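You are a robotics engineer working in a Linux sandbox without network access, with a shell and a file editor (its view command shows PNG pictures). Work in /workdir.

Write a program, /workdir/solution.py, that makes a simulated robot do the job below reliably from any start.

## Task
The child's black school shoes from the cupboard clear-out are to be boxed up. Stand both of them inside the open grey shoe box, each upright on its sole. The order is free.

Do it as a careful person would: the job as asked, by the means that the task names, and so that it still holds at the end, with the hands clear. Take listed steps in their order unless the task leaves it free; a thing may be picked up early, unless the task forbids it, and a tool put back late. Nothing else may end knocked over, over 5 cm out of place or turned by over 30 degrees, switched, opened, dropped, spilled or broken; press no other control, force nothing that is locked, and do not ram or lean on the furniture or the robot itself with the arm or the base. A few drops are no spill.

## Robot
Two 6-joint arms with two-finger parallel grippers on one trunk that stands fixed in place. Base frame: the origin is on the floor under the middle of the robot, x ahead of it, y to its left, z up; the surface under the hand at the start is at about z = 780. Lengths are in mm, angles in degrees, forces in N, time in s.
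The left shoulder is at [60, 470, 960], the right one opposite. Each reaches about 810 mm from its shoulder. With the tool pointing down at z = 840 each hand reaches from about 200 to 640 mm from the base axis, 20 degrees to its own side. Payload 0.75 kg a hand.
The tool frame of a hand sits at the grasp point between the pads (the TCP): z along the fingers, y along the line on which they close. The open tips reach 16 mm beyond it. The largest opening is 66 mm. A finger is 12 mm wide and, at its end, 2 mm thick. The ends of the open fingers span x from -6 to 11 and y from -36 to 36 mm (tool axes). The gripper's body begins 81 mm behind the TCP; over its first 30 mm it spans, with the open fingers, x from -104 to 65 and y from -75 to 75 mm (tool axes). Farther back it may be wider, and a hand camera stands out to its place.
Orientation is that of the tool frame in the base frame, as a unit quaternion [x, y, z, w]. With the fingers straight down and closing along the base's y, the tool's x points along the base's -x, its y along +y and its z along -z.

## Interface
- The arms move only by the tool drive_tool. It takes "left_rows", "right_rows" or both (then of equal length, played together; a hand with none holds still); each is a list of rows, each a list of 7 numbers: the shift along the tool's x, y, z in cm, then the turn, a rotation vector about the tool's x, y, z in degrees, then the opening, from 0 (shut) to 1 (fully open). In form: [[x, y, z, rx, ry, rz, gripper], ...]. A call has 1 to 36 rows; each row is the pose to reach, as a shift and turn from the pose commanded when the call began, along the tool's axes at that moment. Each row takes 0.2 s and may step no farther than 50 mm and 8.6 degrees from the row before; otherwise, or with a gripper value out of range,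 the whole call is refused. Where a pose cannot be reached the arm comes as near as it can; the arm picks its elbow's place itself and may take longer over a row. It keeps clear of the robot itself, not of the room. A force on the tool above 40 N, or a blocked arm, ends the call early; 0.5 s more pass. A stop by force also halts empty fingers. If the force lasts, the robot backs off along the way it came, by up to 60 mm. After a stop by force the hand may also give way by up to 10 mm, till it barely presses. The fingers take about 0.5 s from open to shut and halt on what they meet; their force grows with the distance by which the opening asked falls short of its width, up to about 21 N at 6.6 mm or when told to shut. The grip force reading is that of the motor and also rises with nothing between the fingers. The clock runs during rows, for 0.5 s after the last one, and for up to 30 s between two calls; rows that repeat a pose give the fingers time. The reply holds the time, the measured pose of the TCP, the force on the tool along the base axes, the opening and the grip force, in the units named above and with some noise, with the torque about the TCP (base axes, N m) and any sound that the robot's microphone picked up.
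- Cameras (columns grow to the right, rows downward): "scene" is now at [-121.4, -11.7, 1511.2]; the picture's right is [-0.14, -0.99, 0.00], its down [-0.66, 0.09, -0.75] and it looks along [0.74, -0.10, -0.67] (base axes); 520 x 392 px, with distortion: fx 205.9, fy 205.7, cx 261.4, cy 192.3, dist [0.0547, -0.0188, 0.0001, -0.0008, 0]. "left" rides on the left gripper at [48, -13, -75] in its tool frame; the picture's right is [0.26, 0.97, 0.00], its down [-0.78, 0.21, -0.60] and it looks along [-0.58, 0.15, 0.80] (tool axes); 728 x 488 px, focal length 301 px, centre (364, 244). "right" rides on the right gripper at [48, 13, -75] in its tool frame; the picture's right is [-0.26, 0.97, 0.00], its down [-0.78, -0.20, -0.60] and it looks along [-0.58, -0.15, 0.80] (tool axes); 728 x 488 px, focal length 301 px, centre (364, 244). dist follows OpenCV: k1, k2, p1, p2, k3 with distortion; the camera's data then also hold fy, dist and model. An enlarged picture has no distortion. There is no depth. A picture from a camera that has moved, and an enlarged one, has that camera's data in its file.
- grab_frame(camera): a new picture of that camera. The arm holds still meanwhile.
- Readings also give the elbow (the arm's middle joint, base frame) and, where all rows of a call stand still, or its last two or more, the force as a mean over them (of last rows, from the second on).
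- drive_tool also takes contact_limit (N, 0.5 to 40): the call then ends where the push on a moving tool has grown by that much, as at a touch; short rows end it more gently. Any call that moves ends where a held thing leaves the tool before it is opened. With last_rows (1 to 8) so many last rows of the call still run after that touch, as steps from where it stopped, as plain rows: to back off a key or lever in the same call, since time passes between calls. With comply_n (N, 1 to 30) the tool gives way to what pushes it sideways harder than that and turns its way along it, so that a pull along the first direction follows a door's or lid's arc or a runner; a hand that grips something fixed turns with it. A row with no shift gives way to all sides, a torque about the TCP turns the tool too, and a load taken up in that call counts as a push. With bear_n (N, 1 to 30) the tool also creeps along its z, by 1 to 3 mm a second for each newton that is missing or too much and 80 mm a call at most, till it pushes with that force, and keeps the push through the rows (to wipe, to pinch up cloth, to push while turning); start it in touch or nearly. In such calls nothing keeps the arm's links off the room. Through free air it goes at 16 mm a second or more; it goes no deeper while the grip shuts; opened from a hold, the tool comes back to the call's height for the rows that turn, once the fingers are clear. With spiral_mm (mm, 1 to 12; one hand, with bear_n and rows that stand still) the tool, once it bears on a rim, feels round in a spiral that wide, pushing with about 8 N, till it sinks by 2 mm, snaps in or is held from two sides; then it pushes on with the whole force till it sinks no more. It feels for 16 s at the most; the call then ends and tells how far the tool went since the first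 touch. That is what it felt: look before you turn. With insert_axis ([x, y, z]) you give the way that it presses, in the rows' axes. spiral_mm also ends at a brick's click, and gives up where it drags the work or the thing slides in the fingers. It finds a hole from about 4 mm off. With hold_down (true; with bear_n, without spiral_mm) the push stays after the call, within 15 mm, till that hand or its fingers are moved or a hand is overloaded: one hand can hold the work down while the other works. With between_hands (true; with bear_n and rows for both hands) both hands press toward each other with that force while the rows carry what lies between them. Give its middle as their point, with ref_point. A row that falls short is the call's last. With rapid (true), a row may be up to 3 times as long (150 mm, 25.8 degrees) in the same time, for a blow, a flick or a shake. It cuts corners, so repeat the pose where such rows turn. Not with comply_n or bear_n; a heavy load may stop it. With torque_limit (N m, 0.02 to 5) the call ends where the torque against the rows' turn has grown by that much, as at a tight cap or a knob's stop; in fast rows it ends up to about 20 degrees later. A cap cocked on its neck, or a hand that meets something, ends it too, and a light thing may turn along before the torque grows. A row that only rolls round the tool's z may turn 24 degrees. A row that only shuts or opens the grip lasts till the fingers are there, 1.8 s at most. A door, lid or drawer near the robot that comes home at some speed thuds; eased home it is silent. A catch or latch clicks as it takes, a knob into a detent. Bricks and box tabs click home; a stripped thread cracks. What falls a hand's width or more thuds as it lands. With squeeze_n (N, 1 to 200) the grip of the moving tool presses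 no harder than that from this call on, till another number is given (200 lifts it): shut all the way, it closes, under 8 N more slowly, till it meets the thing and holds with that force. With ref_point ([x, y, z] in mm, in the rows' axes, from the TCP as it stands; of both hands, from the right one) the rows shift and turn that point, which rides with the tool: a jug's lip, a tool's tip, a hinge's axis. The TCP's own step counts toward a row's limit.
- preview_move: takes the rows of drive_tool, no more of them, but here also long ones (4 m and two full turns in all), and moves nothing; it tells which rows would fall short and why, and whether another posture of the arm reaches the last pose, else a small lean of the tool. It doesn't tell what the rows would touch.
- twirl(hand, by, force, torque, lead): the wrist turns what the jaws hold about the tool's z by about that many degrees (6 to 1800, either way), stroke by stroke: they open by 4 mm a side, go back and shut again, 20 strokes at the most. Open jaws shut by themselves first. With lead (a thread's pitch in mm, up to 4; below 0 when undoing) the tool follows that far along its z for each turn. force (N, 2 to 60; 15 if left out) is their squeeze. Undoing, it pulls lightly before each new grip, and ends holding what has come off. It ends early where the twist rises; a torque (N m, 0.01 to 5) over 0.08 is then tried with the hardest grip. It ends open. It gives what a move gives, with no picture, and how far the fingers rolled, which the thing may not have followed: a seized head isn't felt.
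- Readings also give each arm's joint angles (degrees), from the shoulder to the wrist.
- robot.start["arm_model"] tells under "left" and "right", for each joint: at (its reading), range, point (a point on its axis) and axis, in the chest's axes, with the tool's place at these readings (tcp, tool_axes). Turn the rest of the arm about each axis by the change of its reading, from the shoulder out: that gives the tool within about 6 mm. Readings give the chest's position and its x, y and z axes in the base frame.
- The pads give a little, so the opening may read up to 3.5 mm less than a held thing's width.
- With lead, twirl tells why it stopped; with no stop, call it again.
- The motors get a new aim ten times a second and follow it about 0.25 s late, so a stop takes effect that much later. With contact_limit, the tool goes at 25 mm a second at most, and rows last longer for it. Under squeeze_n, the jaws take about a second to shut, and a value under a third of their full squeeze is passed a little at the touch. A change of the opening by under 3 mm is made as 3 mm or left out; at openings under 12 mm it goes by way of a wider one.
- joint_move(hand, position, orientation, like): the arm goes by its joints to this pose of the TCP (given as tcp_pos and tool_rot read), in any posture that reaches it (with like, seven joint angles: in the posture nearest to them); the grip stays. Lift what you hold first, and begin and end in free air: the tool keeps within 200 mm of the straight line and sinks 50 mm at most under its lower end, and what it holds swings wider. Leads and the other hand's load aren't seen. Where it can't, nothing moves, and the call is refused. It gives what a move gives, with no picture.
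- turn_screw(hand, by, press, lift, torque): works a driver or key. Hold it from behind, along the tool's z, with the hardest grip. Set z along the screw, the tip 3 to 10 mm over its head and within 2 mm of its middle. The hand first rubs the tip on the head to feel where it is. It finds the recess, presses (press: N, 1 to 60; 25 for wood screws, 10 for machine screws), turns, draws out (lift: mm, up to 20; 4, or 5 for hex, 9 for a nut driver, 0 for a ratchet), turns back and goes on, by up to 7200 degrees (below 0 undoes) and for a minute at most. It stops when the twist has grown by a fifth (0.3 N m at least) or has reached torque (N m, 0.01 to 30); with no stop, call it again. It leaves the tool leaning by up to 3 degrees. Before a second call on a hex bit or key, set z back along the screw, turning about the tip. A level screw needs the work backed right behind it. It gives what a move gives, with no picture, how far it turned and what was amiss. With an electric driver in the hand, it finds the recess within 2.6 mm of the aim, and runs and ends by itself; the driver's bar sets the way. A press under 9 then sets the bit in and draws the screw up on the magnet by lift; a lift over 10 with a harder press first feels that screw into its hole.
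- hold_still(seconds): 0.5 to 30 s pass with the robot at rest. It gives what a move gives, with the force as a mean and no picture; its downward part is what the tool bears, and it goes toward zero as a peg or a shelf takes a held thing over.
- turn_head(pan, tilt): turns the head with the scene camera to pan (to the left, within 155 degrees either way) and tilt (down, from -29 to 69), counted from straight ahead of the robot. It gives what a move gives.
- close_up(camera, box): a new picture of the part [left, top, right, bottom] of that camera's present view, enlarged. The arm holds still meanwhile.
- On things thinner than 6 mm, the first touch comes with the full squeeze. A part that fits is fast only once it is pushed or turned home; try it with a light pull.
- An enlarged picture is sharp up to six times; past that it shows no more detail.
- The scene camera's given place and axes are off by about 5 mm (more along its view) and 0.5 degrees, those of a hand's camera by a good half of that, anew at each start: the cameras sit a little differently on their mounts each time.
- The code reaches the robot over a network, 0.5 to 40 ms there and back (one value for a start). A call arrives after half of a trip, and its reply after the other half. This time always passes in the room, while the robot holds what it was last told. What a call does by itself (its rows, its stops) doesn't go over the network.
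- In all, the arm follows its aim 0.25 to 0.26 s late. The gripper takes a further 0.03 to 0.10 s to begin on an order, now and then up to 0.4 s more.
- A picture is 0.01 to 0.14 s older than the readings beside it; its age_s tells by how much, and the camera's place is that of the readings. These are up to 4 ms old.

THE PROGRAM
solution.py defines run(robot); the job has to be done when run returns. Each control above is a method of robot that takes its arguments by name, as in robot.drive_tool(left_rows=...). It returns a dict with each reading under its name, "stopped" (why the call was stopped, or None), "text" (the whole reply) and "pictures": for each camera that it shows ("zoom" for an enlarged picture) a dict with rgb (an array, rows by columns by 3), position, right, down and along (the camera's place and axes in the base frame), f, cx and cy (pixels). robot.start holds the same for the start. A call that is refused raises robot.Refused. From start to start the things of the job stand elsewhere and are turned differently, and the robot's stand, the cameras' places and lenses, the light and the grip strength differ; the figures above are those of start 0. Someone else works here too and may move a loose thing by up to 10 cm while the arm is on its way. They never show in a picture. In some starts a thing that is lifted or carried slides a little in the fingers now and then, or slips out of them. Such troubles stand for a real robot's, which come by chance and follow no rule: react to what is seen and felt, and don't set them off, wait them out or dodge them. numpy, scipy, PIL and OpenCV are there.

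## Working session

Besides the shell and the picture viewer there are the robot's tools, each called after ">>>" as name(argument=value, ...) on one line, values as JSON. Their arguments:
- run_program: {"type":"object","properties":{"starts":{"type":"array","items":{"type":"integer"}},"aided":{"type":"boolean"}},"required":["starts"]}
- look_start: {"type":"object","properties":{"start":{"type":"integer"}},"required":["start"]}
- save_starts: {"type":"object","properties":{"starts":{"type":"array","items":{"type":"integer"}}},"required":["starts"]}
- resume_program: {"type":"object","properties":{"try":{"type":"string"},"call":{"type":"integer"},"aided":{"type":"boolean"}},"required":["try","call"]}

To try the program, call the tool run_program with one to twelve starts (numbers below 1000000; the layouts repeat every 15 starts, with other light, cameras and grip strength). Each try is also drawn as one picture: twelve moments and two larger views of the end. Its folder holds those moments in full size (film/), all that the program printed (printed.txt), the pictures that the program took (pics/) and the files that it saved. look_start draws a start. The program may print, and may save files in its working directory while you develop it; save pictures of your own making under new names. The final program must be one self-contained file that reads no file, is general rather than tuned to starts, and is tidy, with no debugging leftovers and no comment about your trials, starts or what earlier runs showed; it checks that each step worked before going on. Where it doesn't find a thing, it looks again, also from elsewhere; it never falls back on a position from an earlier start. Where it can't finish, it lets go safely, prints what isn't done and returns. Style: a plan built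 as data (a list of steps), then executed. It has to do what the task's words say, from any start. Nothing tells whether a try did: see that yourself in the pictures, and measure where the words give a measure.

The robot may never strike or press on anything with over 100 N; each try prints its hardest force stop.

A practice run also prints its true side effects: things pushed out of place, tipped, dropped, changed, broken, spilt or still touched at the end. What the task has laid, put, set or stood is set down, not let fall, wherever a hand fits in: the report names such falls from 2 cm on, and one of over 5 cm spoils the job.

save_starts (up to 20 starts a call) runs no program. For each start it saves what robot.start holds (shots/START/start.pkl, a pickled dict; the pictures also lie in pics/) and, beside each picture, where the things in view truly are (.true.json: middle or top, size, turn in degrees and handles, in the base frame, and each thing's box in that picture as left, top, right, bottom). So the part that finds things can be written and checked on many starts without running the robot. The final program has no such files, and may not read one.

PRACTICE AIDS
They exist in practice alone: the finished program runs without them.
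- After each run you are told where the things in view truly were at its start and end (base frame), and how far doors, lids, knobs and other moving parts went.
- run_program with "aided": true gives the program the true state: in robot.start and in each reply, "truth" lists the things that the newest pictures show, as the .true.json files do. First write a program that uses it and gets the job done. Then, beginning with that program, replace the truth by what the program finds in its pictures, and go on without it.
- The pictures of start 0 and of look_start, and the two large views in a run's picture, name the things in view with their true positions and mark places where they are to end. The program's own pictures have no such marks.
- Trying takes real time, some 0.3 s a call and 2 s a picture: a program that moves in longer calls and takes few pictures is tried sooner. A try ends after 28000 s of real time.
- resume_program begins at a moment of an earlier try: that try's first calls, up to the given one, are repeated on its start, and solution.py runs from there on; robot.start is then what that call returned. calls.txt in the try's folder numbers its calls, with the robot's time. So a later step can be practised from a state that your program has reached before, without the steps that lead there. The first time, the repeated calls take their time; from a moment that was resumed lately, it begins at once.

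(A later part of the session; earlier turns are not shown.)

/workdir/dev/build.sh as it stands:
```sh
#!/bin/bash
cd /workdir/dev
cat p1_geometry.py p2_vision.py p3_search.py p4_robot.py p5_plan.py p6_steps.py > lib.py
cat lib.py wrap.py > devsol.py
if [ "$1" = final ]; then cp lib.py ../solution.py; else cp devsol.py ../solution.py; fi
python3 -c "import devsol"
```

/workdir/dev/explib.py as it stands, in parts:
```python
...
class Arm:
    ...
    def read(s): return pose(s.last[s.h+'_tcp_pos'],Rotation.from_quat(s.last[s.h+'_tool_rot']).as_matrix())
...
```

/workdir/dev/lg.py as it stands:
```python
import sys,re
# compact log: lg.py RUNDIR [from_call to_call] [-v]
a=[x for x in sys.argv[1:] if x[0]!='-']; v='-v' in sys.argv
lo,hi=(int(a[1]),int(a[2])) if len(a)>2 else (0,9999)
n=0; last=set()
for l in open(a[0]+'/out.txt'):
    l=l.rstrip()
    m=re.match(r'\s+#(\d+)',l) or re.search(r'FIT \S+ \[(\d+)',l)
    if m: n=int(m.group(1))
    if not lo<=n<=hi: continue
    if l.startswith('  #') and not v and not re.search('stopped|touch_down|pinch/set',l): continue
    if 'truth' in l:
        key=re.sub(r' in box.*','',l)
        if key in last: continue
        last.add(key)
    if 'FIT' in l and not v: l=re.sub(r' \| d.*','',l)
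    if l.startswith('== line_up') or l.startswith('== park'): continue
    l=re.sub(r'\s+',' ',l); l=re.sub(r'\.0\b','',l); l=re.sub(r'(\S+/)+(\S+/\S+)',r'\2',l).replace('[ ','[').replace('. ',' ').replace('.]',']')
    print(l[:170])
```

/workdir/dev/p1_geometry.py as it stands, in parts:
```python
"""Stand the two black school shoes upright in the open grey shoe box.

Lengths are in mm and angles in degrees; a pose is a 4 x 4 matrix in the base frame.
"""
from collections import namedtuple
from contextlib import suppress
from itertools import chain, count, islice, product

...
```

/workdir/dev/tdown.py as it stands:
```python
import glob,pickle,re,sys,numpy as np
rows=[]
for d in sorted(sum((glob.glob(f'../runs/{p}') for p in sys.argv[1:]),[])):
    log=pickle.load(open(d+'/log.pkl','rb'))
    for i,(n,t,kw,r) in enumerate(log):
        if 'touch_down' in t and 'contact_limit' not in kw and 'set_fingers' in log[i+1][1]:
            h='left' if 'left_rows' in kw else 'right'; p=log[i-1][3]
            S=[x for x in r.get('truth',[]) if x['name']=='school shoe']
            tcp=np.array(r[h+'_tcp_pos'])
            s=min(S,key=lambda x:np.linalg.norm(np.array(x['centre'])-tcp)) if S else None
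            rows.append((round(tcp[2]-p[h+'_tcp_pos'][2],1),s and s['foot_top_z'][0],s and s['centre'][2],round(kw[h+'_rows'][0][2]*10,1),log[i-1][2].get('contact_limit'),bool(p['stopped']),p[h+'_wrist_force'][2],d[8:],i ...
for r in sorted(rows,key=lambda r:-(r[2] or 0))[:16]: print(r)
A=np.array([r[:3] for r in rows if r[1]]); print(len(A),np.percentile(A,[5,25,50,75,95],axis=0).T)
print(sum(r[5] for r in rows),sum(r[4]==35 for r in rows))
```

```bash
cd /workdir/dev; timeout 500 python3 t3.py 2>&1 | tail -40
```

```text
016_start46 [([456.0, -8.0], 30), ([624.0, 420.0], 20), ([524.0, 12.0], 70), ([392.0, -40.0], 60), ([692.0, 448.0], 30), ([552.0, 408.0], 0), ([212.0, -168.0], 90), ([504.0, -60.0], 90), ([212.0, 96.0], 90), ([212.0, -96.0], 90)]
    [456.  -8.] zoom [(5, np.float64(0.68)), (21, np.float64(0.64)), (55, np.float64(0.46)), (18, np.float64(0.46))] other 0.46 [451.5  45.8 826.3] yaw -178 tilt 88 2.5s
    [624. 420.] zoom [(50, np.float64(0.38)), (27, np.float64(0.34)), (23, np.float64(0.33)), (29, np.float64(0.32))] other 0.34 [566.9 412.1 864.9] yaw -41 tilt 86 2.0s
    [524.  12.] zoom [(53, np.float64(0.51)), (55, np.float64(0.38)), (30, np.float64(0.36)), (0, np.float64(0.35))] other 0.38 [466.8  48.8 840.4] yaw 136 tilt 84 2.0s
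016_start48 [([380.0, -496.0], 100), ([428.0, 120.0], 40), ([400.0, -564.0], 100), ([372.0, 76.0], 40), ([480.0, 168.0], 40), ([368.0, -424.0], 100), ([452.0, -516.0], 20), ([440.0, 48.0], 130), ([620.0, 392.0], 10), ([704.0, -460.0], 170)]
    [ 380. -496.] zoom [(53, np.float64(0.72)), (63, np.float64(0.71)), (33, np.float64(0.67)), (43, np.float64(0.64))] other 0.67 [ 365.4 -476.   816.8] yaw 171 tilt 83 2.0s
    [428. 120.] zoom [(30, np.float64(0.81)), (36, np.float64(0.8)), (20, np.float64(0.8)), (4, np.float64(0.79))] other 0.66 [432.8  99.  840.4] yaw 41 tilt 107 2.0s
    [ 400. -564.] zoom [(63, np.float64(0.7)), (11, np.float64(0.54)), (68, np.float64(0.52)), (41, np.float64(0.48))] other 0.54 [ 369.1 -479.5  812.2] yaw 171 tilt 84 2.0s
016_start49 [([296.0, -408.0], 20), ([260.0, 128.0], 50), ([308.0, 180.0], 50), ([368.0, -400.0], 0), ([332.0, 112.0], 140), ([228.0, -428.0], 20), ([756.0, 524.0], 0), ([740.0, -376.0], 0), ([756.0, -524.0], 0), ([636.0, 492.0], 20)]
    [ 296. -408.] zoom [(79, np.float64(0.84)), (47, np.float64(0.84)), (37, np.float64(0.84)), (69, np.float64(0.82))] other 0.72 [ 286.3 -410.8  806.8] yaw -111 tilt 100 2.2s
    [260. 128.] zoom [(3, np.float64(0.8)), (77, np.float64(0.71)), (45, np.float64(0.7)), (35, np.float64(0.66))] other 0.71 [272.8 114.8 797.8] yaw -140 tilt 81 1.9s
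    [308. 180.] over [(21, np.float64(0.56)), (50, np.float64(0.54)), (53, np.float64(0.5)), (31, np.float64(0.49))] other 0.54 [233.2 172.5 869.5] yaw 170 tilt 84 2.3s
016_start51 [([396.0, 124.0], 120), ([408.0, -144.0], 100), ([428.0, -212.0], 110), ([440.0, 68.0], 130), ([356.0, 184.0], 120), ([364.0, 60.0], 20), ([440.0, -80.0], 40), ([592.0, -364.0], 170), ([756.0, 596.0], 40), ([364.0, -88.0], 130)]
    [396. 124.] zoom [(2, np.float64(0.76)), (18, np.float64(0.75)), (50, np.float64(0.73)), (28, np.float64(0.7))] other 0.66 [380.7 129.9 802. ] yaw 95 tilt 101 2.4s
    [ 408. -144.] zoom [(64, np.float64(0.9)), (61, np.float64(0.64)), (27, np.float64(0.6)), (59, np.float64(0.6))] other 0.64 [ 368.5 -128.1  840. ] yaw 118 tilt 43 2.0s
    [ 428. -212.] zoom [(64, np.float64(0.58)), (72, np.float64(0.57)), (41, np.float64(0.47)), (33, np.float64(0.46))] other 0.47 [ 448.3 -185.7  744.6] yaw 131 tilt 59 2.0s
016_start54 [([476.0, 156.0], 50), ([380.0, -388.0], 150), ([320.0, -348.0], 140), ([424.0, 108.0], 40), ([524.0, 208.0], 50), ([440.0, -428.0], 150), ([620.0, 500.0], 30), ([496.0, 88.0], 160), ([456.0, 228.0], 150), ([756.0, 596.0], 40)]
    [476. 156.] zoom [(0, np.float64(0.93)), (32, np.float64(0.93)), (38, np.float64(0.93)), (6, np.float64(0.93))] other 0.70 [390.8 133.9 891.6] yaw 47 tilt 2 1.8s
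    [ 380. -388.] zoom [(58, np.float64(0.8)), (62, np.float64(0.79)), (65, np.float64(0.66)), (30, np.float64(0.61))] other 0.61 [ 356.7 -373.8  799.2] yaw -40 tilt 101 2.0s
    [ 320. -348.] zoom [(75, np.float64(0.63)), (58, np.float64(0.59)), (34, np.float64(0.59)), (26, np.float64(0.58))] other 0.59 [ 334.3 -360.4  826.1] yaw 146 tilt 111 2.0s
016_start50 [([376.0, 292.0], 130), ([232.0, -296.0], 100), ([344.0, 356.0], 120), ([420.0, 236.0], 130), ([232.0, -224.0], 100), ([228.0, -368.0], 80), ([756.0, -436.0], 90), ([692.0, -388.0], 10), ([592.0, 476.0], 30), ([716.0, 524.0], 10)]
    [376. 292.] zoom [(15, np.float64(0.79)), (5, np.float64(0.77)), (37, np.float64(0.77)), (21, np.float64(0.74))] other 0.60 [362.8 276.8 817.1] yaw -54 tilt 96 2.3s
    [ 232. -296.] zoom [(23, np.float64(0.91)), (1, np.float64(0.91)), (17, np.float64(0.91)), (33, np.float64(0.91))] other 0.72 [ 231.  -308.7  779.3] yaw -79 tilt 2 1.9s
    [344. 356.] zoom [(56, np.float64(0.5)), (44, np.float64(0.5)), (54, np.float64(0.46)), (41, np.float64(0.46))] other 0.50 [322.1 291.6 869.9] yaw 100 tilt 77 2.3s
013_start14 [([256.0, -44.0], 120), ([276.0, -388.0], 70), ([468.0, -300.0], 70), ([260.0, -484.0], 80), ([756.0, -320.0], 0), ([400.0, -652.0], 30), ([736.0, -388.0], 110), ([488.0, -232.0], 70), ([252.0, -556.0], 80), ([256.0, -320.0], 170)]
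    [256. -44.] over [(63, np.float64(0.6)), (60, np.float64(0.59)), (28, np.float64(0.58)), (50, np.float64(0.57))] other 0.59 [188.4  -4.3 874.2] yaw -153 tilt 134 2.2s
    [ 276. -388.] over [(31, np.float64(0.44)), (62, np.float64(0.42)), (77, np.float64(0.41)), (45, np.float64(0.4))] other 0.42 [ 242.1 -344.3  885.9] yaw -166 tilt 133 2.1s
    [ 468. -300.] over [(50, np.float64(0.02)), (53, np.float64(0.01)), (48, np.float64(0.01)), (13, np.float64(0.0))] other 0.01 [ 417.2 -263.7  828.9] yaw -10 tilt 64 1.9s
016_start55 [([348.0, 176.0], 100), ([408.0, -416.0], 120), ([368.0, -356.0], 120), ([368.0, 108.0], 100), ([340.0, 248.0], 100), ([452.0, -472.0], 130), ([440.0, -352.0], 10), ([400.0, -292.0], 50), ([496.0, -412.0], 60), ([656.0, -452.0], 80)]
    [348. 176.] zoom [(22, np.float64(0.93)), (16, np.float64(0.93)), (64, np.float64(0.93)), (6, np.float64(0.93))] other 0.66 [357.4 184.3 783.7] yaw 95 tilt 1 1.9s
    [ 408. -416.] zoom [(60, np.float64(0.74)), (12, np.float64(0.65)), (26, np.float64(0.65)), (10, np.float64(0.63))] other 0.65 [ 382.1 -383.3  810.4] yaw -22 tilt 96 1.9s
    [ 368. -356.] zoom [(60, np.float64(0.74)), (12, np.float64(0.66)), (34, np.float64(0.65)), (44, np.float64(0.65))] other 0.66 [ 381.1 -382.4  811.5] yaw -22 tilt 95 1.8s
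```

>>> run_program(starts=[84,85,86,87,88,89,90,91,92,93,94,95], aided=true)

```text
start 84: the program ran to its end; ended at 126 s after 133 calls; force stops 0; side effects: none; picture: runs/030_start84/film.png
truly, at the start (base frame, mm): school shoe middle [345.0, 307.0, 815.0], turned -21.0 degrees; shoe box top [407.0, 14.0, 784.0], turned -105.0 degrees; school shoe middle [360.0, -391.0, 815.0], turned 151.0 degrees; shoe box middle [407.0, 14.0, 838.0], turned -105.0 degrees; trainer middle [645.0, -296.0, 836.0], turned 179.0 degrees; trainer middle [645.0, -409.0, 836.0], turned -178.0 degrees
truly, at the end (base frame, mm): school shoe middle [361.0, -11.0, 819.0], turned -97.0 degrees; shoe box top [407.0, 14.0, 784.0], turned -105.0 degrees; school shoe middle [455.0, 35.0, 819.0], turned 80.0 degrees
Setback: the shoe slipped out of the fingers
Both shoes stand in the box.

start 85: the program ran to its end; ended at 111 s after 109 calls; force stops 0; side effects: none; picture: runs/030_start85/film.png
truly, at the start (base frame, mm): school shoe middle [438.0, 248.0, 815.0], turned 34.0 degrees; shoe box top [371.0, -117.0, 784.0], turned -89.0 degrees; school shoe middle [401.0, -415.0, 815.0], turned 122.0 degrees; shoe box middle [371.0, -117.0, 838.0], turned -89.0 degrees; trainer middle [645.0, -396.0, 836.0], turned 179.0 degrees; trainer middle [645.0, -509.0, 836.0], turned -178.0 degrees
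truly, at the end (base frame, mm): school shoe middle [344.0, -78.0, 819.0], turned -105.0 degrees; school shoe middle [414.0, -155.0, 819.0], turned -96.0 degrees
Both shoes stand in the box.

start 86: the program ran to its end; ended at 118 s after 124 calls; force stops 0; side effects: none; picture: runs/030_start86/film.png
truly, at the start (base frame, mm): school shoe middle [422.0, 330.0, 815.0], turned -44.0 degrees; shoe box top [371.0, -4.0, 784.0], turned -77.0 degrees; school shoe middle [333.0, -382.0, 815.0], turned 51.0 degrees; shoe box middle [371.0, -4.0, 838.0], turned -77.0 degrees; trainer middle [645.0, -296.0, 836.0], turned 179.0 degrees; trainer middle [645.0, -409.0, 836.0], turned -178.0 degrees
truly, at the end (base frame, mm): school shoe middle [419.0, -30.0, 819.0], turned -86.0 degrees; shoe box top [371.0, -4.0, 784.0], turned -77.0 degrees; school shoe middle [329.0, 22.0, 819.0], turned 95.0 degrees
Setback: the shoe is not where it should be
Both shoes stand in the box.

start 87: the program ran to its end; ended at 127 s after 124 calls; force stops 0; side effects: none; picture: runs/030_start87/film.png
truly, at the start (base frame, mm): school shoe middle [336.0, 286.0, 815.0], turned -15.0 degrees; shoe box top [396.0, -86.0, 784.0], turned 93.0 degrees; school shoe middle [280.0, -410.0, 815.0], turned -84.0 degrees; shoe box middle [396.0, -86.0, 838.0], turned 93.0 degrees; trainer middle [645.0, -396.0, 836.0], turned 179.0 degrees
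truly, at the end (base frame, mm): school shoe middle [368.0, -50.0, 819.0], turned -104.0 degrees; school shoe middle [438.0, -129.0, 819.0], turned -95.0 degrees
Setback: the shoe is not where it should be
Both shoes stand in the box.

start 88: the program ran to its end; ended at 177 s after 183 calls; force stops 0; side effects: none; picture: runs/030_start88/film.png
truly, at the start (base frame, mm): school shoe middle [438.0, 297.0, 815.0], turned -10.0 degrees; shoe box top [401.0, -41.0, 784.0], turned 84.0 degrees; school shoe middle [314.0, -415.0, 815.0], turned 100.0 degrees; shoe box middle [401.0, -41.0, 838.0], turned 84.0 degrees; trainer middle [645.0, -346.0, 836.0], turned 179.0 degrees; trainer middle [645.0, -459.0, 836.0], turned -178.0 degrees; keep box middle [790.0, -115.0, 865.0], turned -90.0 degrees; charity box middle [790.0, 220.0, 865.0], turned -90.0 degrees
truly, at the end (base frame, mm): school shoe middle [360.0, -75.0, 819.0], turned -87.0 degrees; shoe box top [401.0, -44.0, 784.0], turned 84.0 degrees; school shoe middle [442.0, -14.0, 819.0], turned 91.0 degrees
Setback: the shoe slipped out of the fingers
Setback: the shoe slipped out of the fingers
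Setback: the shoe slipped out of the fingers
Both shoes stand in the box.

start 89: the program ran to its end; ended at 115 s after 112 calls; force stops 0; side effects: none; picture: runs/030_start89/film.png
truly, at the start (base frame, mm): school shoe middle [386.0, 205.0, 815.0], turned -124.0 degrees; shoe box top [374.0, -62.0, 784.0], turned -16.0 degrees; school shoe middle [355.0, -424.0, 815.0], turned 64.0 degrees; shoe box middle [374.0, -62.0, 838.0], turned -16.0 degrees; trainer middle [645.0, -396.0, 836.0], turned 179.0 degrees; trainer middle [645.0, -509.0, 836.0], turned -178.0 degrees; keep box middle [790.0, -165.0, 865.0], turned -90.0 degrees; smooth leather loafer middle [650.0, -641.0, 823.0], turned 179.0 degrees
truly, at the end (base frame, mm): school shoe middle [417.0, -30.0, 819.0], turned -22.0 degrees; shoe box top [375.0, -62.0, 784.0], turned -16.0 degrees; school shoe middle [329.0, -87.0, 819.0], turned 156.0 degrees
Both shoes stand in the box.

start 90: the program ran to its end; ended at 103 s after 107 calls; force stops 0; side effects: none; picture: runs/030_start90/film.png
truly, at the start (base frame, mm): school shoe middle [385.0, 275.0, 815.0], turned 169.0 degrees; shoe box top [410.0, -41.0, 784.0], turned -99.0 degrees; school shoe middle [350.0, -331.0, 815.0], turned 150.0 degrees; shoe box middle [410.0, -41.0, 838.0], turned -99.0 degrees; trainer middle [645.0, -346.0, 836.0], turned 179.0 degrees; trainer middle [645.0, -459.0, 836.0], turned -178.0 degrees; keep box middle [790.0, -115.0, 865.0], turned -90.0 degrees
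truly, at the end (base frame, mm): school shoe middle [388.0, -2.0, 819.0], turned -115.0 degrees; school shoe middle [441.0, -89.0, 819.0], turned -107.0 degrees
Both shoes stand in the box.

start 91: the program ran to its end; ended at 122 s after 126 calls; force stops 0; side effects: none; picture: runs/030_start91/film.png
truly, at the start (base frame, mm): school shoe middle [422.0, 288.0, 815.0], turned -54.0 degrees; shoe box top [431.0, -8.0, 784.0], turned -3.0 degrees; school shoe middle [435.0, -348.0, 815.0], turned 90.0 degrees; shoe box middle [431.0, -8.0, 838.0], turned -3.0 degrees
truly, at the end (base frame, mm): school shoe middle [397.0, 28.0, 819.0], turned -174.0 degrees; shoe box top [431.0, -7.0, 784.0], turned -3.0 degrees; school shoe middle [467.0, -48.0, 819.0], turned 4.0 degrees
Setback: the shoe is not where it should be
Both shoes stand in the box.

start 92: the program ran to its end; ended at 155 s after 153 calls; force stops 0; side effects: none; picture: runs/030_start92/film.png
truly, at the start (base frame, mm): school shoe middle [396.0, 269.0, 815.0], turned -115.0 degrees; shoe box top [388.0, -149.0, 784.0], turned -173.0 degrees; school shoe middle [341.0, -446.0, 815.0], turned -160.0 degrees; shoe box middle [388.0, -149.0, 838.0], turned -173.0 degrees; trainer middle [645.0, -396.0, 836.0], turned 179.0 degrees; trainer middle [645.0, -509.0, 836.0], turned -178.0 degrees
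truly, at the end (base frame, mm): school shoe middle [418.0, -103.0, 819.0], turned 0.0 degrees; shoe box top [391.0, -148.0, 784.0], turned -173.0 degrees; school shoe middle [364.0, -186.0, 819.0], turned 179.0 degrees
Both shoes stand in the box.

start 93: the program ran to its end; ended at 147 s after 152 calls; force stops 0; side effects: none; picture: runs/030_start93/film.png
truly, at the start (base frame, mm): school shoe middle [534.0, 212.0, 815.0], turned 95.0 degrees; shoe box top [420.0, -52.0, 784.0], turned -7.0 degrees; school shoe middle [383.0, -509.0, 815.0], turned -75.0 degrees; shoe box middle [420.0, -52.0, 838.0], turned -7.0 degrees
truly, at the end (base frame, mm): school shoe middle [377.0, -72.0, 819.0], turned -25.0 degrees; shoe box top [420.0, -51.0, 784.0], turned -7.0 degrees; school shoe middle [465.0, -19.0, 819.0], turned -15.0 degrees
Setback: the shoe slipped out of the fingers
Setback: the shoe is not where it should be
Both shoes stand in the box.

start 94: the program ran to its end; ended at 142 s after 152 calls; force stops 0; side effects: none; picture: runs/030_start94/film.png
truly, at the start (base frame, mm): school shoe middle [360.0, 220.0, 815.0], turned -98.0 degrees; shoe box top [335.0, -68.0, 784.0], turned 90.0 degrees; school shoe middle [314.0, -427.0, 815.0], turned -137.0 degrees; shoe box middle [335.0, -68.0, 838.0], turned 90.0 degrees; trainer middle [595.0, -346.0, 836.0], turned 179.0 degrees; trainer middle [595.0, -459.0, 836.0], turned -178.0 degrees; smooth leather loafer middle [600.0, -591.0, 823.0], turned 179.0 degrees; keep box middle [740.0, -115.0, 865.0], turned -90.0 degrees; charity box middle [740.0, 220.0, 865.0], turned -90.0 degrees
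truly, at the end (base frame, mm): school shoe middle [311.0, -28.0, 819.0], turned -106.0 degrees; school shoe middle [376.0, -111.0, 819.0], turned -98.0 degrees
Setback: the shoe is not where it should be
Setback: the shoe slipped out of the fingers
Both shoes stand in the box.

start 95: the program ran to its end; ended at 120 s after 125 calls; force stops 0; side effects: none; picture: runs/030_start95/film.png
truly, at the start (base frame, mm): school shoe middle [381.0, 293.0, 815.0], turned -46.0 degrees; shoe box top [325.0, -51.0, 784.0], turned -75.0 degrees; school shoe middle [288.0, -400.0, 815.0], turned -70.0 degrees; shoe box middle [325.0, -51.0, 838.0], turned -75.0 degrees; trainer middle [595.0, -346.0, 836.0], turned 179.0 degrees; trainer middle [595.0, -459.0, 836.0], turned -178.0 degrees; keep box middle [740.0, -115.0, 865.0], turned -90.0 degrees
truly, at the end (base frame, mm): school shoe middle [291.0, -19.0, 819.0], turned -93.0 degrees; shoe box top [327.0, -50.0, 784.0], turned -75.0 degrees; school shoe middle [376.0, -75.0, 819.0], turned -83.0 degrees
Setback: the shoe is not where it should be
Both shoes stand in the box.
```

```bash
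cd /workdir/dev; cat brief.sh; python3 tdown.py '030_*'; for s in 86 87 91 93 94 95; do echo == $s; grep -B6 -A8 'SETBACK the shoe is not where' ../runs/030_start$s/out.txt | grep -E 'truth|FIT|SETBACK' | cut -c1-200; done
```

```text
#!/bin/bash
# brief.sh RUN [lo hi]
python3 lg.py ../runs/$1 $2 $3 | grep -E "^==|truth|SETBACK|DROPPED|belief|Trace|Error" | awk '/^== (pinch|lift|lower)/{skip=1;next} /^==/{skip=0} /^== plan/{p=1} /^== (reach|carry|release|recover)/{p=0} /belief/&&!p{next} /truth/&&skip{next} {print}' | sed -E 's/ \(\[/ box [/; s/ in box \[0 0\] 0 \[\]//' | cut -c1-125
(np.float64(0.1), 782.0, 823.0, np.float64(-10.1), 35, False, 4.0, '030_start84', 76)
(np.float64(0.4), 784.0, 822.0, np.float64(-0.1), 8, True, -3.6, '030_start87', 112)
(np.float64(2.7), 786.0, 822.0, np.float64(-0.4), 8, True, 1.3, '030_start91', 114)
(np.float64(0.0), 783.0, 821.0, np.float64(0.3), 8, True, 2.3, '030_start85', 52)
(np.float64(0.1), 783.0, 821.0, np.float64(0.2), 8, True, -0.3, '030_start85', 97)
(np.float64(0.1), 783.0, 821.0, np.float64(-0.1), 8, True, -2.7, '030_start90', 51)
(np.float64(2.0), 783.0, 821.0, np.float64(-14.7), 35, False, 8.3, '030_start91', 68)
(np.float64(2.4), 785.0, 821.0, np.float64(-11.9), 35, False, 16.1, '030_start93', 140)
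(np.float64(1.1), 783.0, 821.0, np.float64(-18.2), 35, False, 6.7, '030_start94', 54)
(np.float64(0.2), 784.0, 820.0, np.float64(-0.3), 8, True, -1.5, '030_start86', 112)
(np.float64(-0.5), 783.0, 820.0, np.float64(-0.8), 8, True, -2.8, '030_start87', 51)
(np.float64(0.1), 783.0, 820.0, np.float64(-0.2), 8, True, -1.7, '030_start88', 171)
(np.float64(1.2), 784.0, 820.0, np.float64(-15.3), 35, False, 5.0, '030_start89', 52)
(np.float64(0.4), 784.0, 820.0, np.float64(-16.6), 35, False, 5.0, '030_start93', 94)
(np.float64(0.1), 784.0, 820.0, np.float64(0.2), 8, True, 2.4, '030_start95', 49)
(np.float64(0.9), 784.0, 819.0, np.float64(0.2), 8, True, -1.8, '030_start84', 121)
25 [[-2.000e-01  1.000e-01  2.000e-01  5.000e-01  2.320e+00]
 [ 7.822e+02  7.830e+02  7.840e+02  7.840e+02  7.848e+02]
 [ 8.190e+02  8.190e+02  8.200e+02  8.210e+02  8.220e+02]]
17 7
== 86
   FIT reach/sight_shoe [19] Shoe 1 0.08 [0.05] [414.3 331.4 780. ] yaw -43.4 tilt 0.0 | d [ 0.  0.  0. -0.  0. -0.] [0. 0. 0. 0. 0. 0.] 0.2s
!!!! SETBACK the shoe is not where it should be
      truth [366.0, 317.0, 815.0] -42.0 0 [780.0, 850.0] in box [-313.9   67.3] 35 ([371.0, -4.0], -77.0)
      truth [333.0, -382.0, 815.0] 51.0 0 [780.0, 850.0] in box [ 359.8 -122.1] 128 ([371.0, -4.0], -77.0)
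      truth [366.0, 317.0, 815.0] -42.0 0 [780.0, 850.0] in box [0. 0.] 0 []
      truth [333.0, -382.0, 815.0] 51.0 0 [780.0, 850.0] in box [0. 0.] 0 []
== 87
   FIT reach/sight_shoe [59] Shoe -1 0.98 [0.98] [ 283.3 -413.1  780. ] yaw -85.7 tilt 0.0 | d [ 5.9 -1.8 -2.5 -1.2 -1.7  1.9] [-2.6  0.8  0.   0.  -0.  -1.3] 0.1s
   FIT reach/sight_shoe [64] Shoe -1 0.13 [0.04] [ 283.3 -413.1  780. ] yaw -85.7 tilt 0.0 | d [ 0.  0.  0.  0.  0. -0.] [0. 0. 0. 0. 0. 0.] 0.2s
!!!! SETBACK the shoe is not where it should be
      truth [368.0, -49.0, 819.0] -104.0 0 [784.0, 854.0] in box [43.4 24.8] 163 ([395.0, -91.0], 93.0)
      truth [306.0, -493.0, 815.0] -81.0 0 [780.0, 850.0] in box [-396.8  109.9] -174 ([395.0, -91.0], 93.0)
      truth [368.0, -49.0, 819.0] -104.0 0 [784.0, 854.0] in box [0. 0.] 0 []
      truth [306.0, -493.0, 815.0] -81.0 0 [780.0, 850.0] in box [0. 0.] 0 []
== 91
   FIT reach/sight_shoe [18] Shoe 1 0.1 [0.0] [415.9 297.4 780. ] yaw -54.5 tilt 0.0 | d [ 0.  0.  0.  0. -0. -0.] [0. 0. 0. 0. 0. 0.] 0.2s
!!!! SETBACK the shoe is not where it should be
      truth [388.0, 203.0, 815.0] -53.0 0 [780.0, 850.0] in box [-54.  208.5] -50 ([431.0, -8.0], -3.0)
      truth [435.0, -348.0, 815.0] 90.0 0 [780.0, 850.0] in box [  21.8 -339.3] 93 ([431.0, -8.0], -3.0)
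      truth [388.0, 203.0, 815.0] -53.0 0 [780.0, 850.0] in box [0. 0.] 0 []
      truth [435.0, -348.0, 815.0] 90.0 0 [780.0, 850.0] in box [0. 0.] 0 []
== 93
   FIT reach/sight_shoe [43] Shoe 1 0.13 [0.0] [464.8 203.8 780. ] yaw 86.5 tilt 0.0 | d [0. 0. 0. 0. 0. 0.] [0. 0. 0. 0. 0. 0.] 0.2s
!!!! SETBACK the shoe is not where it should be
      truth [552.0, 207.0, 815.0] 85.0 0 [780.0, 850.0] in box [ 99.5 273.2] 92 ([420.0, -52.0], -7.0)
      truth [383.0, -509.0, 815.0] -75.0 0 [780.0, 850.0] in box [  19.  -458.1] -68 ([420.0, -52.0], -7.0)
      truth [552.0, 207.0, 815.0] 85.0 0 [780.0, 850.0] in box [0. 0.] 0 []
      truth [383.0, -509.0, 815.0] -75.0 0 [780.0, 850.0] in box [0. 0.] 0 []
== 94
   FIT reach/sight_shoe [62] Shoe -1 0.96 [0.96] [ 309.9 -427.3  780. ] yaw -136.2 tilt 0.0 | d [-5.1 -4.9 -3.5 -2.9  1.6 -0.8] [2.3 2.2 0.  0.  0.  0.4] 0.1s
   FIT reach/sight_shoe [67] Shoe -1 0.14 [0.01] [ 309.9 -427.3  780. ] yaw -136.2 tilt 0.0 | d [ 0.  0.  0.  0. -0. -0.] [0. 0. 0. 0. 0. 0.] 0.2s
!!!! SETBACK the shoe is not where it should be
      truth [311.0, -27.0, 819.0] -106.0 0 [784.0, 854.0] in box [43. 24.] 164 ([335.0, -70.0], 90.0)
      truth [300.0, -335.0, 815.0] -147.0 0 [780.0, 850.0] in box [-265.   35.] 123 ([335.0, -70.0], 90.0)
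      truth [311.0, -27.0, 819.0] -106.0 0 [784.0, 854.0] in box [0. 0.] 0 []
      truth [300.0, -335.0, 815.0] -147.0 0 [780.0, 850.0] in box [0. 0.] 0 []
== 95
   FIT reach/sight_shoe [63] Shoe 1 0.13 [0.04] [379.2 298.4 780. ] yaw -46.3 tilt 0.0 | d [ 0.  0.  0.  0. -0. -0.] [0. 0. 0. 0. 0. 0.] 0.2s
!!!! SETBACK the shoe is not where it should be
      truth [328.0, 272.0, 815.0] -46.0 0 [780.0, 850.0] in box [-310.5   85.3] 29 ([326.0, -50.0], -75.0)
      truth [376.0, -75.0, 819.0] -82.0 0 [784.0, 854.0] in box [37.1 41.8] -7 ([326.0, -50.0], -75.0)
      truth [328.0, 272.0, 815.0] -46.0 0 [780.0, 850.0] in box [0. 0.] 0 []
      truth [376.0, -75.0, 819.0] -82.0 0 [784.0, 854.0] in box [0. 0.] 0 []
```

View /workdir/runs/030_start88/film.png

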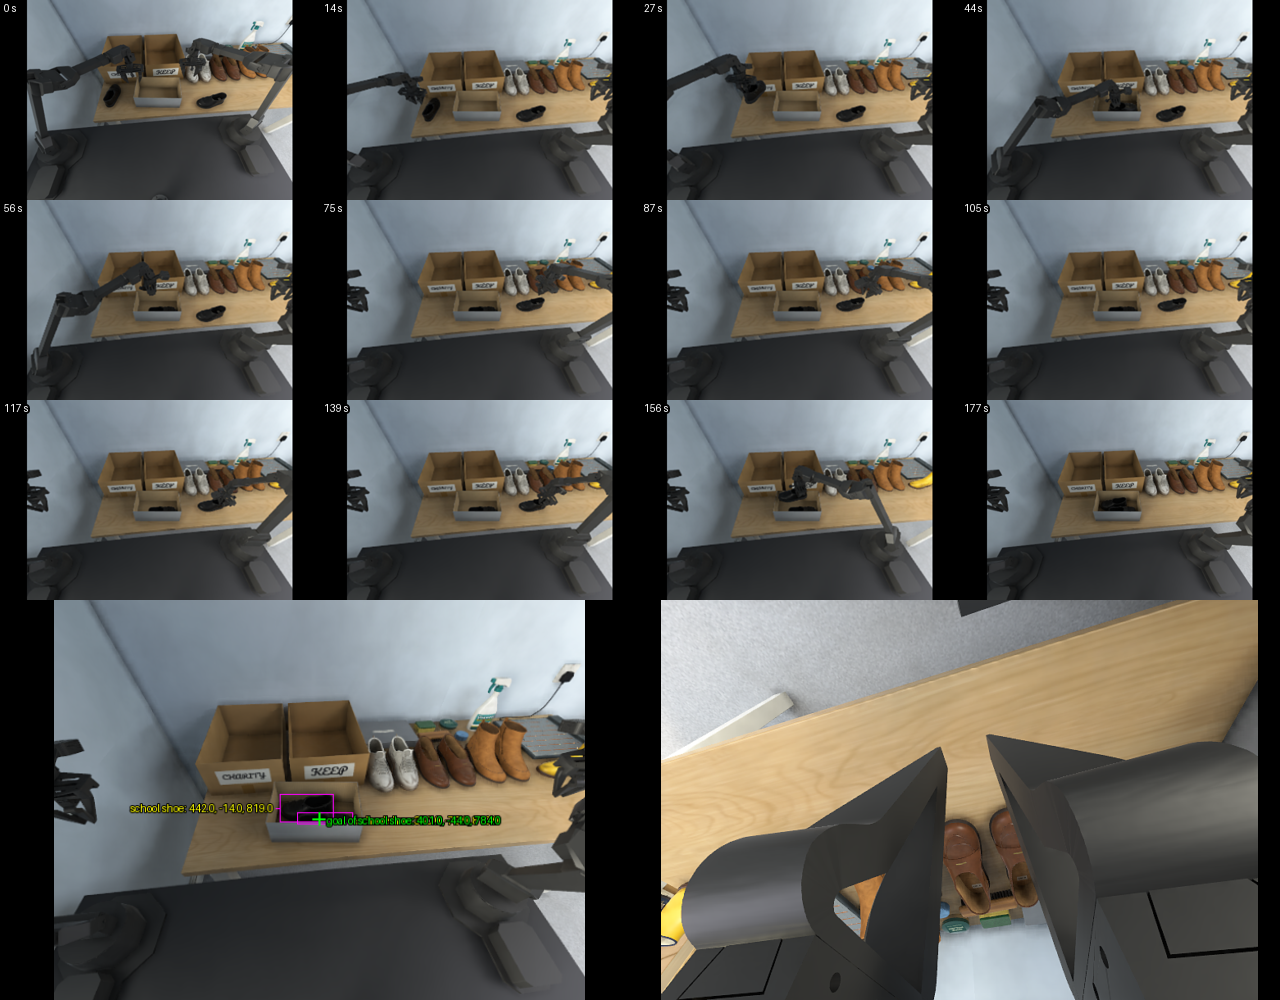

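```bash
cd /workdir/dev; python3 - <<'EOF'
s=open('p1_geometry.py').read()
a='''"""Stand the two black school shoes upright in the open grey shoe box.

Lengths are in mm'''
b='''"""Stand the two black school shoes upright in the open grey shoe box.

The box and the shoes are found by fitting their shapes to the edges in the pictures. From that a plan is made, as a
list of steps: each shoe is pinched by the side wall of its opening, carried over and set down in the box. A step that
fails its check raises a Setback; the hands are then emptied and cleared, and the scene is surveyed and planned anew.

Lengths are in mm'''
assert a in s
open('p1_geometry.py','w').write(s.replace(a,b))
EOF
./build.sh final; awk 'length>120' ../solution.py; wc -l ../solution.py; grep -nE "open\(|pickle|truth|print\(" ../solution.py; python3 -m pyflakes ../solution.py 2>&1 | head; md5sum ../solution.py
```

```text
1366 ../solution.py
1362:            print(f"Setback: {setback}")
1365:    print(f"Not done: {missing} of the two shoes not seen standing in the box." if missing
python3.13: No module named pyflakes
d2329440ca2c57377448306d54f0ff39  ../solution.py
```

>>> run_program(starts=[200,201,202,203,204,205,206,207,208,209,210,211])

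```text
start 200: the program ran to its end; ended at 117 s after 126 calls; force stops 0; side effects: none; picture: runs/031_start200/film.png
truly, at the start (base frame, mm): school shoe middle [381.0, 292.0, 815.0], turned -46.0 degrees; shoe box top [325.0, -51.0, 784.0], turned -75.0 degrees; school shoe middle [288.0, -400.0, 815.0], turned -70.0 degrees; shoe box middle [325.0, -51.0, 838.0], turned -75.0 degrees; trainer middle [595.0, -346.0, 836.0], turned 179.0 degrees; trainer middle [595.0, -459.0, 836.0], turned -178.0 degrees; keep box middle [740.0, -115.0, 865.0], turned -90.0 degrees
truly, at the end (base frame, mm): school shoe middle [290.0, -14.0, 819.0], turned -94.0 degrees; school shoe middle [377.0, -76.0, 819.0], turned -83.0 degrees
Setback: the shoe is not where it should be
Both shoes stand in the box.

start 201: the program ran to its end; ended at 57 s after 62 calls; force stops 0; side effects: none; picture: runs/031_start201/film.png
truly, at the start (base frame, mm): school shoe middle [413.0, 329.0, 815.0], turned 178.0 degrees; shoe box top [382.0, 80.0, 784.0], turned 102.0 degrees; school shoe middle [387.0, -311.0, 815.0], turned 122.0 degrees; shoe box middle [382.0, 80.0, 838.0], turned 102.0 degrees
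truly, at the end (base frame, mm): school shoe middle [413.0, 329.0, 815.0], turned 178.0 degrees; shoe box top [382.0, 79.0, 784.0], turned 102.0 degrees; school shoe middle [363.0, 35.0, 819.0], turned 119.0 degrees
Not done: 1 of the two shoes not seen standing in the box.

start 202: the program ran to its end; ended at 166 s after 158 calls; force stops 0; side effects: none; picture: runs/031_start202/film.png
truly, at the start (base frame, mm): school shoe middle [431.0, 262.0, 815.0], turned 76.0 degrees; shoe box top [426.0, -139.0, 784.0], turned -172.0 degrees; school shoe middle [353.0, -431.0, 815.0], turned 97.0 degrees; shoe box middle [426.0, -139.0, 838.0], turned -172.0 degrees; trainer middle [695.0, -396.0, 836.0], turned 179.0 degrees; trainer middle [695.0, -509.0, 836.0], turned -178.0 degrees; keep box middle [840.0, -165.0, 865.0], turned -90.0 degrees
truly, at the end (base frame, mm): school shoe middle [456.0, -95.0, 819.0], turned 1.0 degrees; shoe box top [426.0, -139.0, 784.0], turned -172.0 degrees; school shoe middle [399.0, -178.0, 819.0], turned 179.0 degrees
Both shoes stand in the box.

start 203: the program ran to its end; ended at 123 s after 128 calls; force stops 0; side effects: none; picture: runs/031_start203/film.png
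truly, at the start (base frame, mm): school shoe middle [488.0, 313.0, 815.0], turned -81.0 degrees; shoe box top [436.0, 52.0, 784.0], turned -172.0 degrees; school shoe middle [464.0, -417.0, 815.0], turned -111.0 degrees; shoe box middle [436.0, 52.0, 838.0], turned -172.0 degrees
truly, at the end (base frame, mm): school shoe middle [472.0, 95.0, 819.0], turned -1.0 degrees; shoe box top [438.0, 51.0, 784.0], turned -172.0 degrees; school shoe middle [399.0, 5.0, 819.0], turned 8.0 degrees
Setback: the shoe is not where it should be
Both shoes stand in the box.

start 204: the program ran to its end; ended at 98 s after 106 calls; force stops 0; side effects: none; picture: runs/031_start204/film.png
truly, at the start (base frame, mm): school shoe middle [345.0, 307.0, 815.0], turned -21.0 degrees; shoe box top [407.0, 14.0, 784.0], turned -105.0 degrees; school shoe middle [360.0, -391.0, 815.0], turned 151.0 degrees; shoe box middle [407.0, 14.0, 838.0], turned -105.0 degrees; trainer middle [645.0, -296.0, 836.0], turned 179.0 degrees; trainer middle [645.0, -409.0, 836.0], turned -178.0 degrees
truly, at the end (base frame, mm): school shoe middle [373.0, 65.0, 819.0], turned 68.0 degrees; shoe box top [407.0, 14.0, 784.0], turned -105.0 degrees; school shoe middle [439.0, -37.0, 819.0], turned 80.0 degrees
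Both shoes stand in the box.

start 205: the program ran to its end; ended at 125 s after 127 calls; force stops 0; side effects: none; picture: runs/031_start205/film.png
truly, at the start (base frame, mm): school shoe middle [438.0, 248.0, 815.0], turned 34.0 degrees; shoe box top [371.0, -117.0, 784.0], turned -89.0 degrees; school shoe middle [401.0, -415.0, 815.0], turned 122.0 degrees; shoe box middle [371.0, -117.0, 838.0], turned -89.0 degrees; trainer middle [645.0, -396.0, 836.0], turned 179.0 degrees; trainer middle [645.0, -509.0, 836.0], turned -178.0 degrees
truly, at the end (base frame, mm): school shoe middle [344.0, -79.0, 819.0], turned -105.0 degrees; school shoe middle [414.0, -157.0, 819.0], turned -96.0 degrees
Setback: the shoe is not where it should be
Both shoes stand in the box.

start 206: the program ran to its end; ended at 120 s after 127 calls; force stops 0; side effects: none; picture: runs/031_start206/film.png
truly, at the start (base frame, mm): school shoe middle [422.0, 330.0, 815.0], turned -44.0 degrees; shoe box top [371.0, -4.0, 784.0], turned -77.0 degrees; school shoe middle [333.0, -382.0, 815.0], turned 51.0 degrees; shoe box middle [371.0, -4.0, 838.0], turned -77.0 degrees; trainer middle [645.0, -296.0, 836.0], turned 179.0 degrees
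truly, at the end (base frame, mm): school shoe middle [415.0, -31.0, 819.0], turned -85.0 degrees; shoe box top [371.0, -10.0, 784.0], turned -77.0 degrees; school shoe middle [329.0, 16.0, 819.0], turned 94.0 degrees
Setback: the shoe is not where it should be
Both shoes stand in the box.

start 207: the program ran to its end; ended at 112 s after 110 calls; force stops 0; side effects: none; picture: runs/031_start207/film.png
truly, at the start (base frame, mm): school shoe middle [336.0, 286.0, 815.0], turned -15.0 degrees; shoe box top [396.0, -86.0, 784.0], turned 93.0 degrees; school shoe middle [280.0, -410.0, 815.0], turned -84.0 degrees; shoe box middle [396.0, -86.0, 838.0], turned 93.0 degrees; trainer middle [645.0, -396.0, 836.0], turned 179.0 degrees; trainer middle [645.0, -509.0, 836.0], turned -178.0 degrees; keep box middle [790.0, -165.0, 865.0], turned -90.0 degrees
truly, at the end (base frame, mm): school shoe middle [365.0, -46.0, 819.0], turned -104.0 degrees; school shoe middle [435.0, -128.0, 819.0], turned -95.0 degrees
Both shoes stand in the box.

start 208: the program ran to its end; ended at 106 s after 110 calls; force stops 0; side effects: none; picture: runs/031_start208/film.png
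truly, at the start (base frame, mm): school shoe middle [438.0, 297.0, 815.0], turned -10.0 degrees; shoe box top [401.0, -41.0, 784.0], turned 84.0 degrees; school shoe middle [314.0, -415.0, 815.0], turned 100.0 degrees; trainer middle [645.0, -346.0, 836.0], turned 179.0 degrees; shoe box middle [401.0, -41.0, 838.0], turned 84.0 degrees; trainer middle [645.0, -459.0, 836.0], turned -178.0 degrees; smooth leather loafer middle [650.0, -591.0, 823.0], turned 179.0 degrees; keep box middle [790.0, -115.0, 865.0], turned -90.0 degrees
truly, at the end (base frame, mm): school shoe middle [365.0, -74.0, 819.0], turned -88.0 degrees; shoe box top [401.0, -39.0, 784.0], turned 84.0 degrees; school shoe middle [455.0, -10.0, 819.0], turned 90.0 degrees
Both shoes stand in the box.

start 209: the program ran to its end; ended at 111 s after 111 calls; force stops 0; side effects: none; picture: runs/031_start209/film.png
truly, at the start (base frame, mm): school shoe middle [386.0, 205.0, 815.0], turned -124.0 degrees; shoe box top [374.0, -62.0, 784.0], turned -16.0 degrees; school shoe middle [355.0, -424.0, 815.0], turned 64.0 degrees; shoe box middle [374.0, -62.0, 838.0], turned -16.0 degrees; trainer middle [645.0, -396.0, 836.0], turned 179.0 degrees; trainer middle [645.0, -509.0, 836.0], turned -178.0 degrees
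truly, at the end (base frame, mm): school shoe middle [330.0, -78.0, 819.0], turned -33.0 degrees; shoe box top [374.0, -63.0, 784.0], turned -16.0 degrees; school shoe middle [425.0, -29.0, 819.0], turned -21.0 degrees
Both shoes stand in the box.

start 210: the program ran to its end; ended at 128 s after 137 calls; force stops 0; side effects: none; picture: runs/031_start210/film.png
truly, at the start (base frame, mm): school shoe middle [385.0, 275.0, 815.0], turned 169.0 degrees; shoe box top [410.0, -41.0, 784.0], turned -99.0 degrees; school shoe middle [350.0, -331.0, 815.0], turned 150.0 degrees; shoe box middle [410.0, -41.0, 838.0], turned -99.0 degrees; charity box middle [790.0, 220.0, 865.0], turned -90.0 degrees
truly, at the end (base frame, mm): school shoe middle [396.0, 2.0, 819.0], turned -117.0 degrees; school shoe middle [442.0, -88.0, 819.0], turned -108.0 degrees
Setback: the shoe slipped out of the fingers
Both shoes stand in the box.

start 211: the program ran to its end; ended at 120 s after 112 calls; force stops 0; side effects: none; picture: runs/031_start211/film.png
truly, at the start (base frame, mm): school shoe middle [422.0, 288.0, 815.0], turned -54.0 degrees; shoe box top [431.0, -8.0, 784.0], turned -3.0 degrees; school shoe middle [435.0, -348.0, 815.0], turned 90.0 degrees; shoe box middle [431.0, -8.0, 838.0], turned -3.0 degrees
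truly, at the end (base frame, mm): school shoe middle [391.0, 27.0, 819.0], turned -4.0 degrees; school shoe middle [470.0, -52.0, 819.0], turned 4.0 degrees
Both shoes stand in the box.
```

View /workdir/runs/031_start201/film.png

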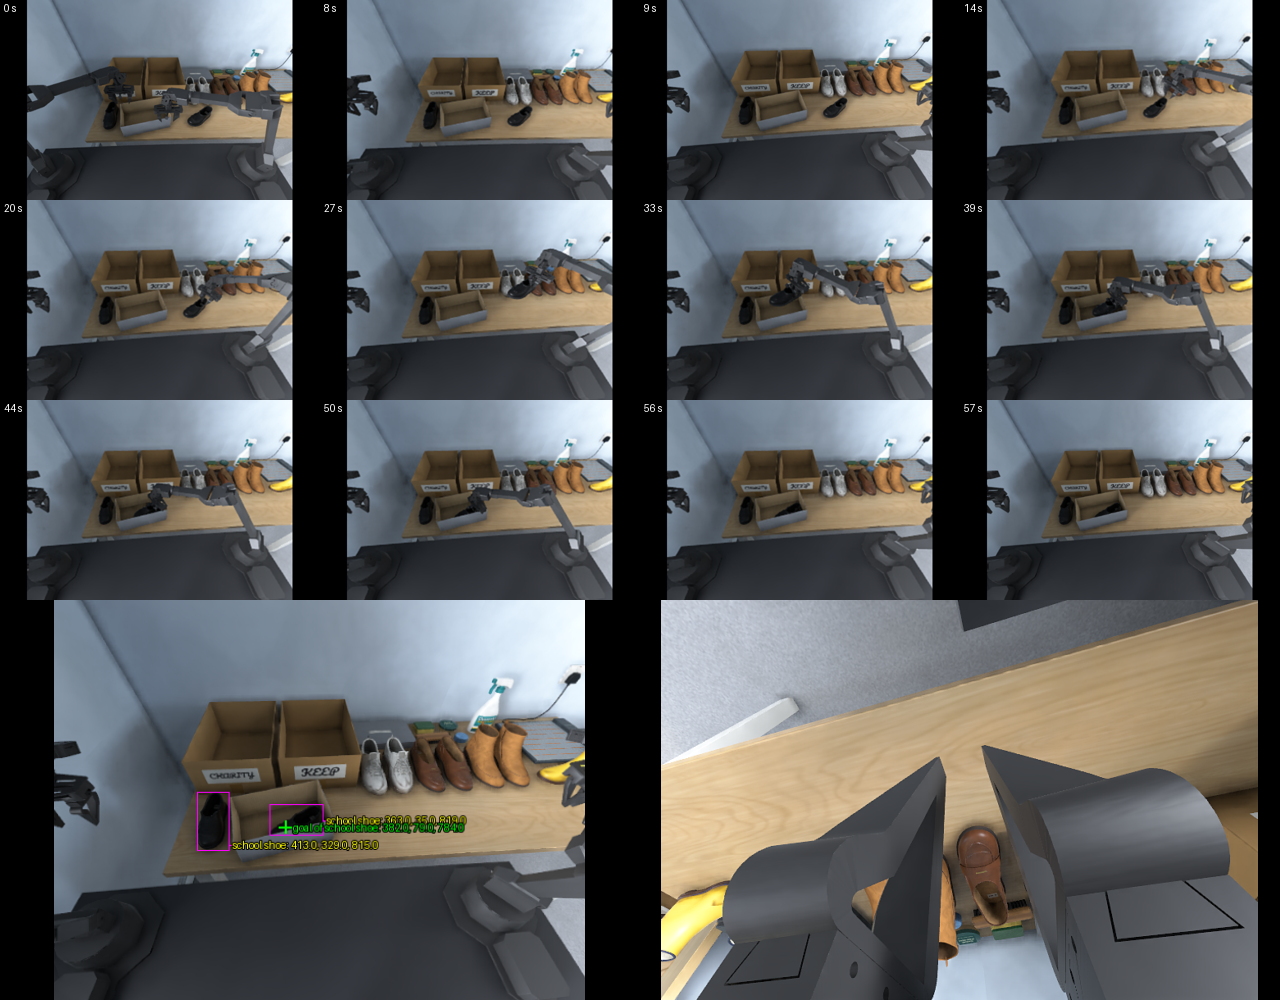

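```bash
cd /workdir/runs/031_start201; ls . pics; cat printed.txt; cut -c1-150 calls.txt | head -80
```

```text
.:
calls.txt
film
film.png
pics
printed.txt
solution.py

pics:
000_left.json
000_left.png
000_right.json
000_right.png
000_scene.json
000_scene.png
006_scene.json
006_scene.png
007_zoom.json
007_zoom.png
008_zoom.json
008_zoom.png
009_zoom.json
009_zoom.png
010_zoom.json
010_zoom.png
011_zoom.json
011_zoom.png
012_zoom.json
012_zoom.png
015_right.json
015_right.png
022_right.json
022_right.png
027_right.json
027_right.png
030_right.json
030_right.png
031_zoom.json
031_zoom.png
033_right.json
033_right.png
034_zoom.json
034_zoom.png
041_right.json
041_right.png
042_zoom.json
042_zoom.png
044_right.json
044_right.png
045_zoom.json
045_zoom.png
051_right.json
051_right.png
052_zoom.json
052_zoom.png
061_right.json
061_right.png
062_zoom.json
062_zoom.png
066_zoom.json
066_zoom.png
067_zoom.json
067_zoom.png
068_zoom.json
068_zoom.png
069_zoom.json
069_zoom.png
070_zoom.json
070_zoom.png
071_zoom.json
071_zoom.png
Not done: 1 of the two shoes not seen standing in the box.
1 2.5 s drive_tool
2 3.9 s drive_tool
3 7.6 s drive_tool
4 8.7 s turn_head
5 8.7 s grab_frame
6 8.7 s close_up
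7 8.7 s close_up
8 8.8 s close_up
9 9.2 s close_up
10 9.4 s close_up
11 10.2 s close_up
12 14.0 s drive_tool
13 14.0 s grab_frame
14 15.5 s drive_tool
15 16.6 s drive_tool
16 17.8 s drive_tool
17 18.9 s drive_tool
18 19.6 s drive_tool
19 19.6 s grab_frame
20 20.9 s drive_tool
21 22.0 s drive_tool
22 22.9 s drive_tool
23 24.2 s drive_tool
24 24.2 s grab_frame
25 26.9 s drive_tool
26 26.9 s grab_frame
27 26.9 s close_up
28 29.8 s drive_tool
29 29.8 s grab_frame
30 29.9 s close_up
31 31.3 s drive_tool
32 32.6 s drive_tool
33 33.7 s drive_tool
34 34.8 s drive_tool
35 35.7 s drive_tool
36 35.8 s grab_frame
37 35.8 s close_up
38 37.2 s drive_tool
39 37.2 s grab_frame
40 37.3 s close_up
41 39.0 s drive_tool
42 40.1 s drive_tool
43 41.2 s drive_tool
44 42.4 s drive_tool
45 42.4 s grab_frame
46 42.4 s close_up
47 44.0 s drive_tool
48 44.8 s drive_tool
49 47.1 s drive_tool
50 47.8 s drive_tool
51 49.6 s drive_tool
52 51.1 s drive_tool
53 51.1 s grab_frame
54 51.1 s close_up
55 52.5 s drive_tool
56 56.4 s drive_tool
57 56.4 s close_up
58 56.5 s close_up
59 56.5 s close_up
60 56.5 s close_up
61 56.6 s close_up
62 56.7 s close_up
```

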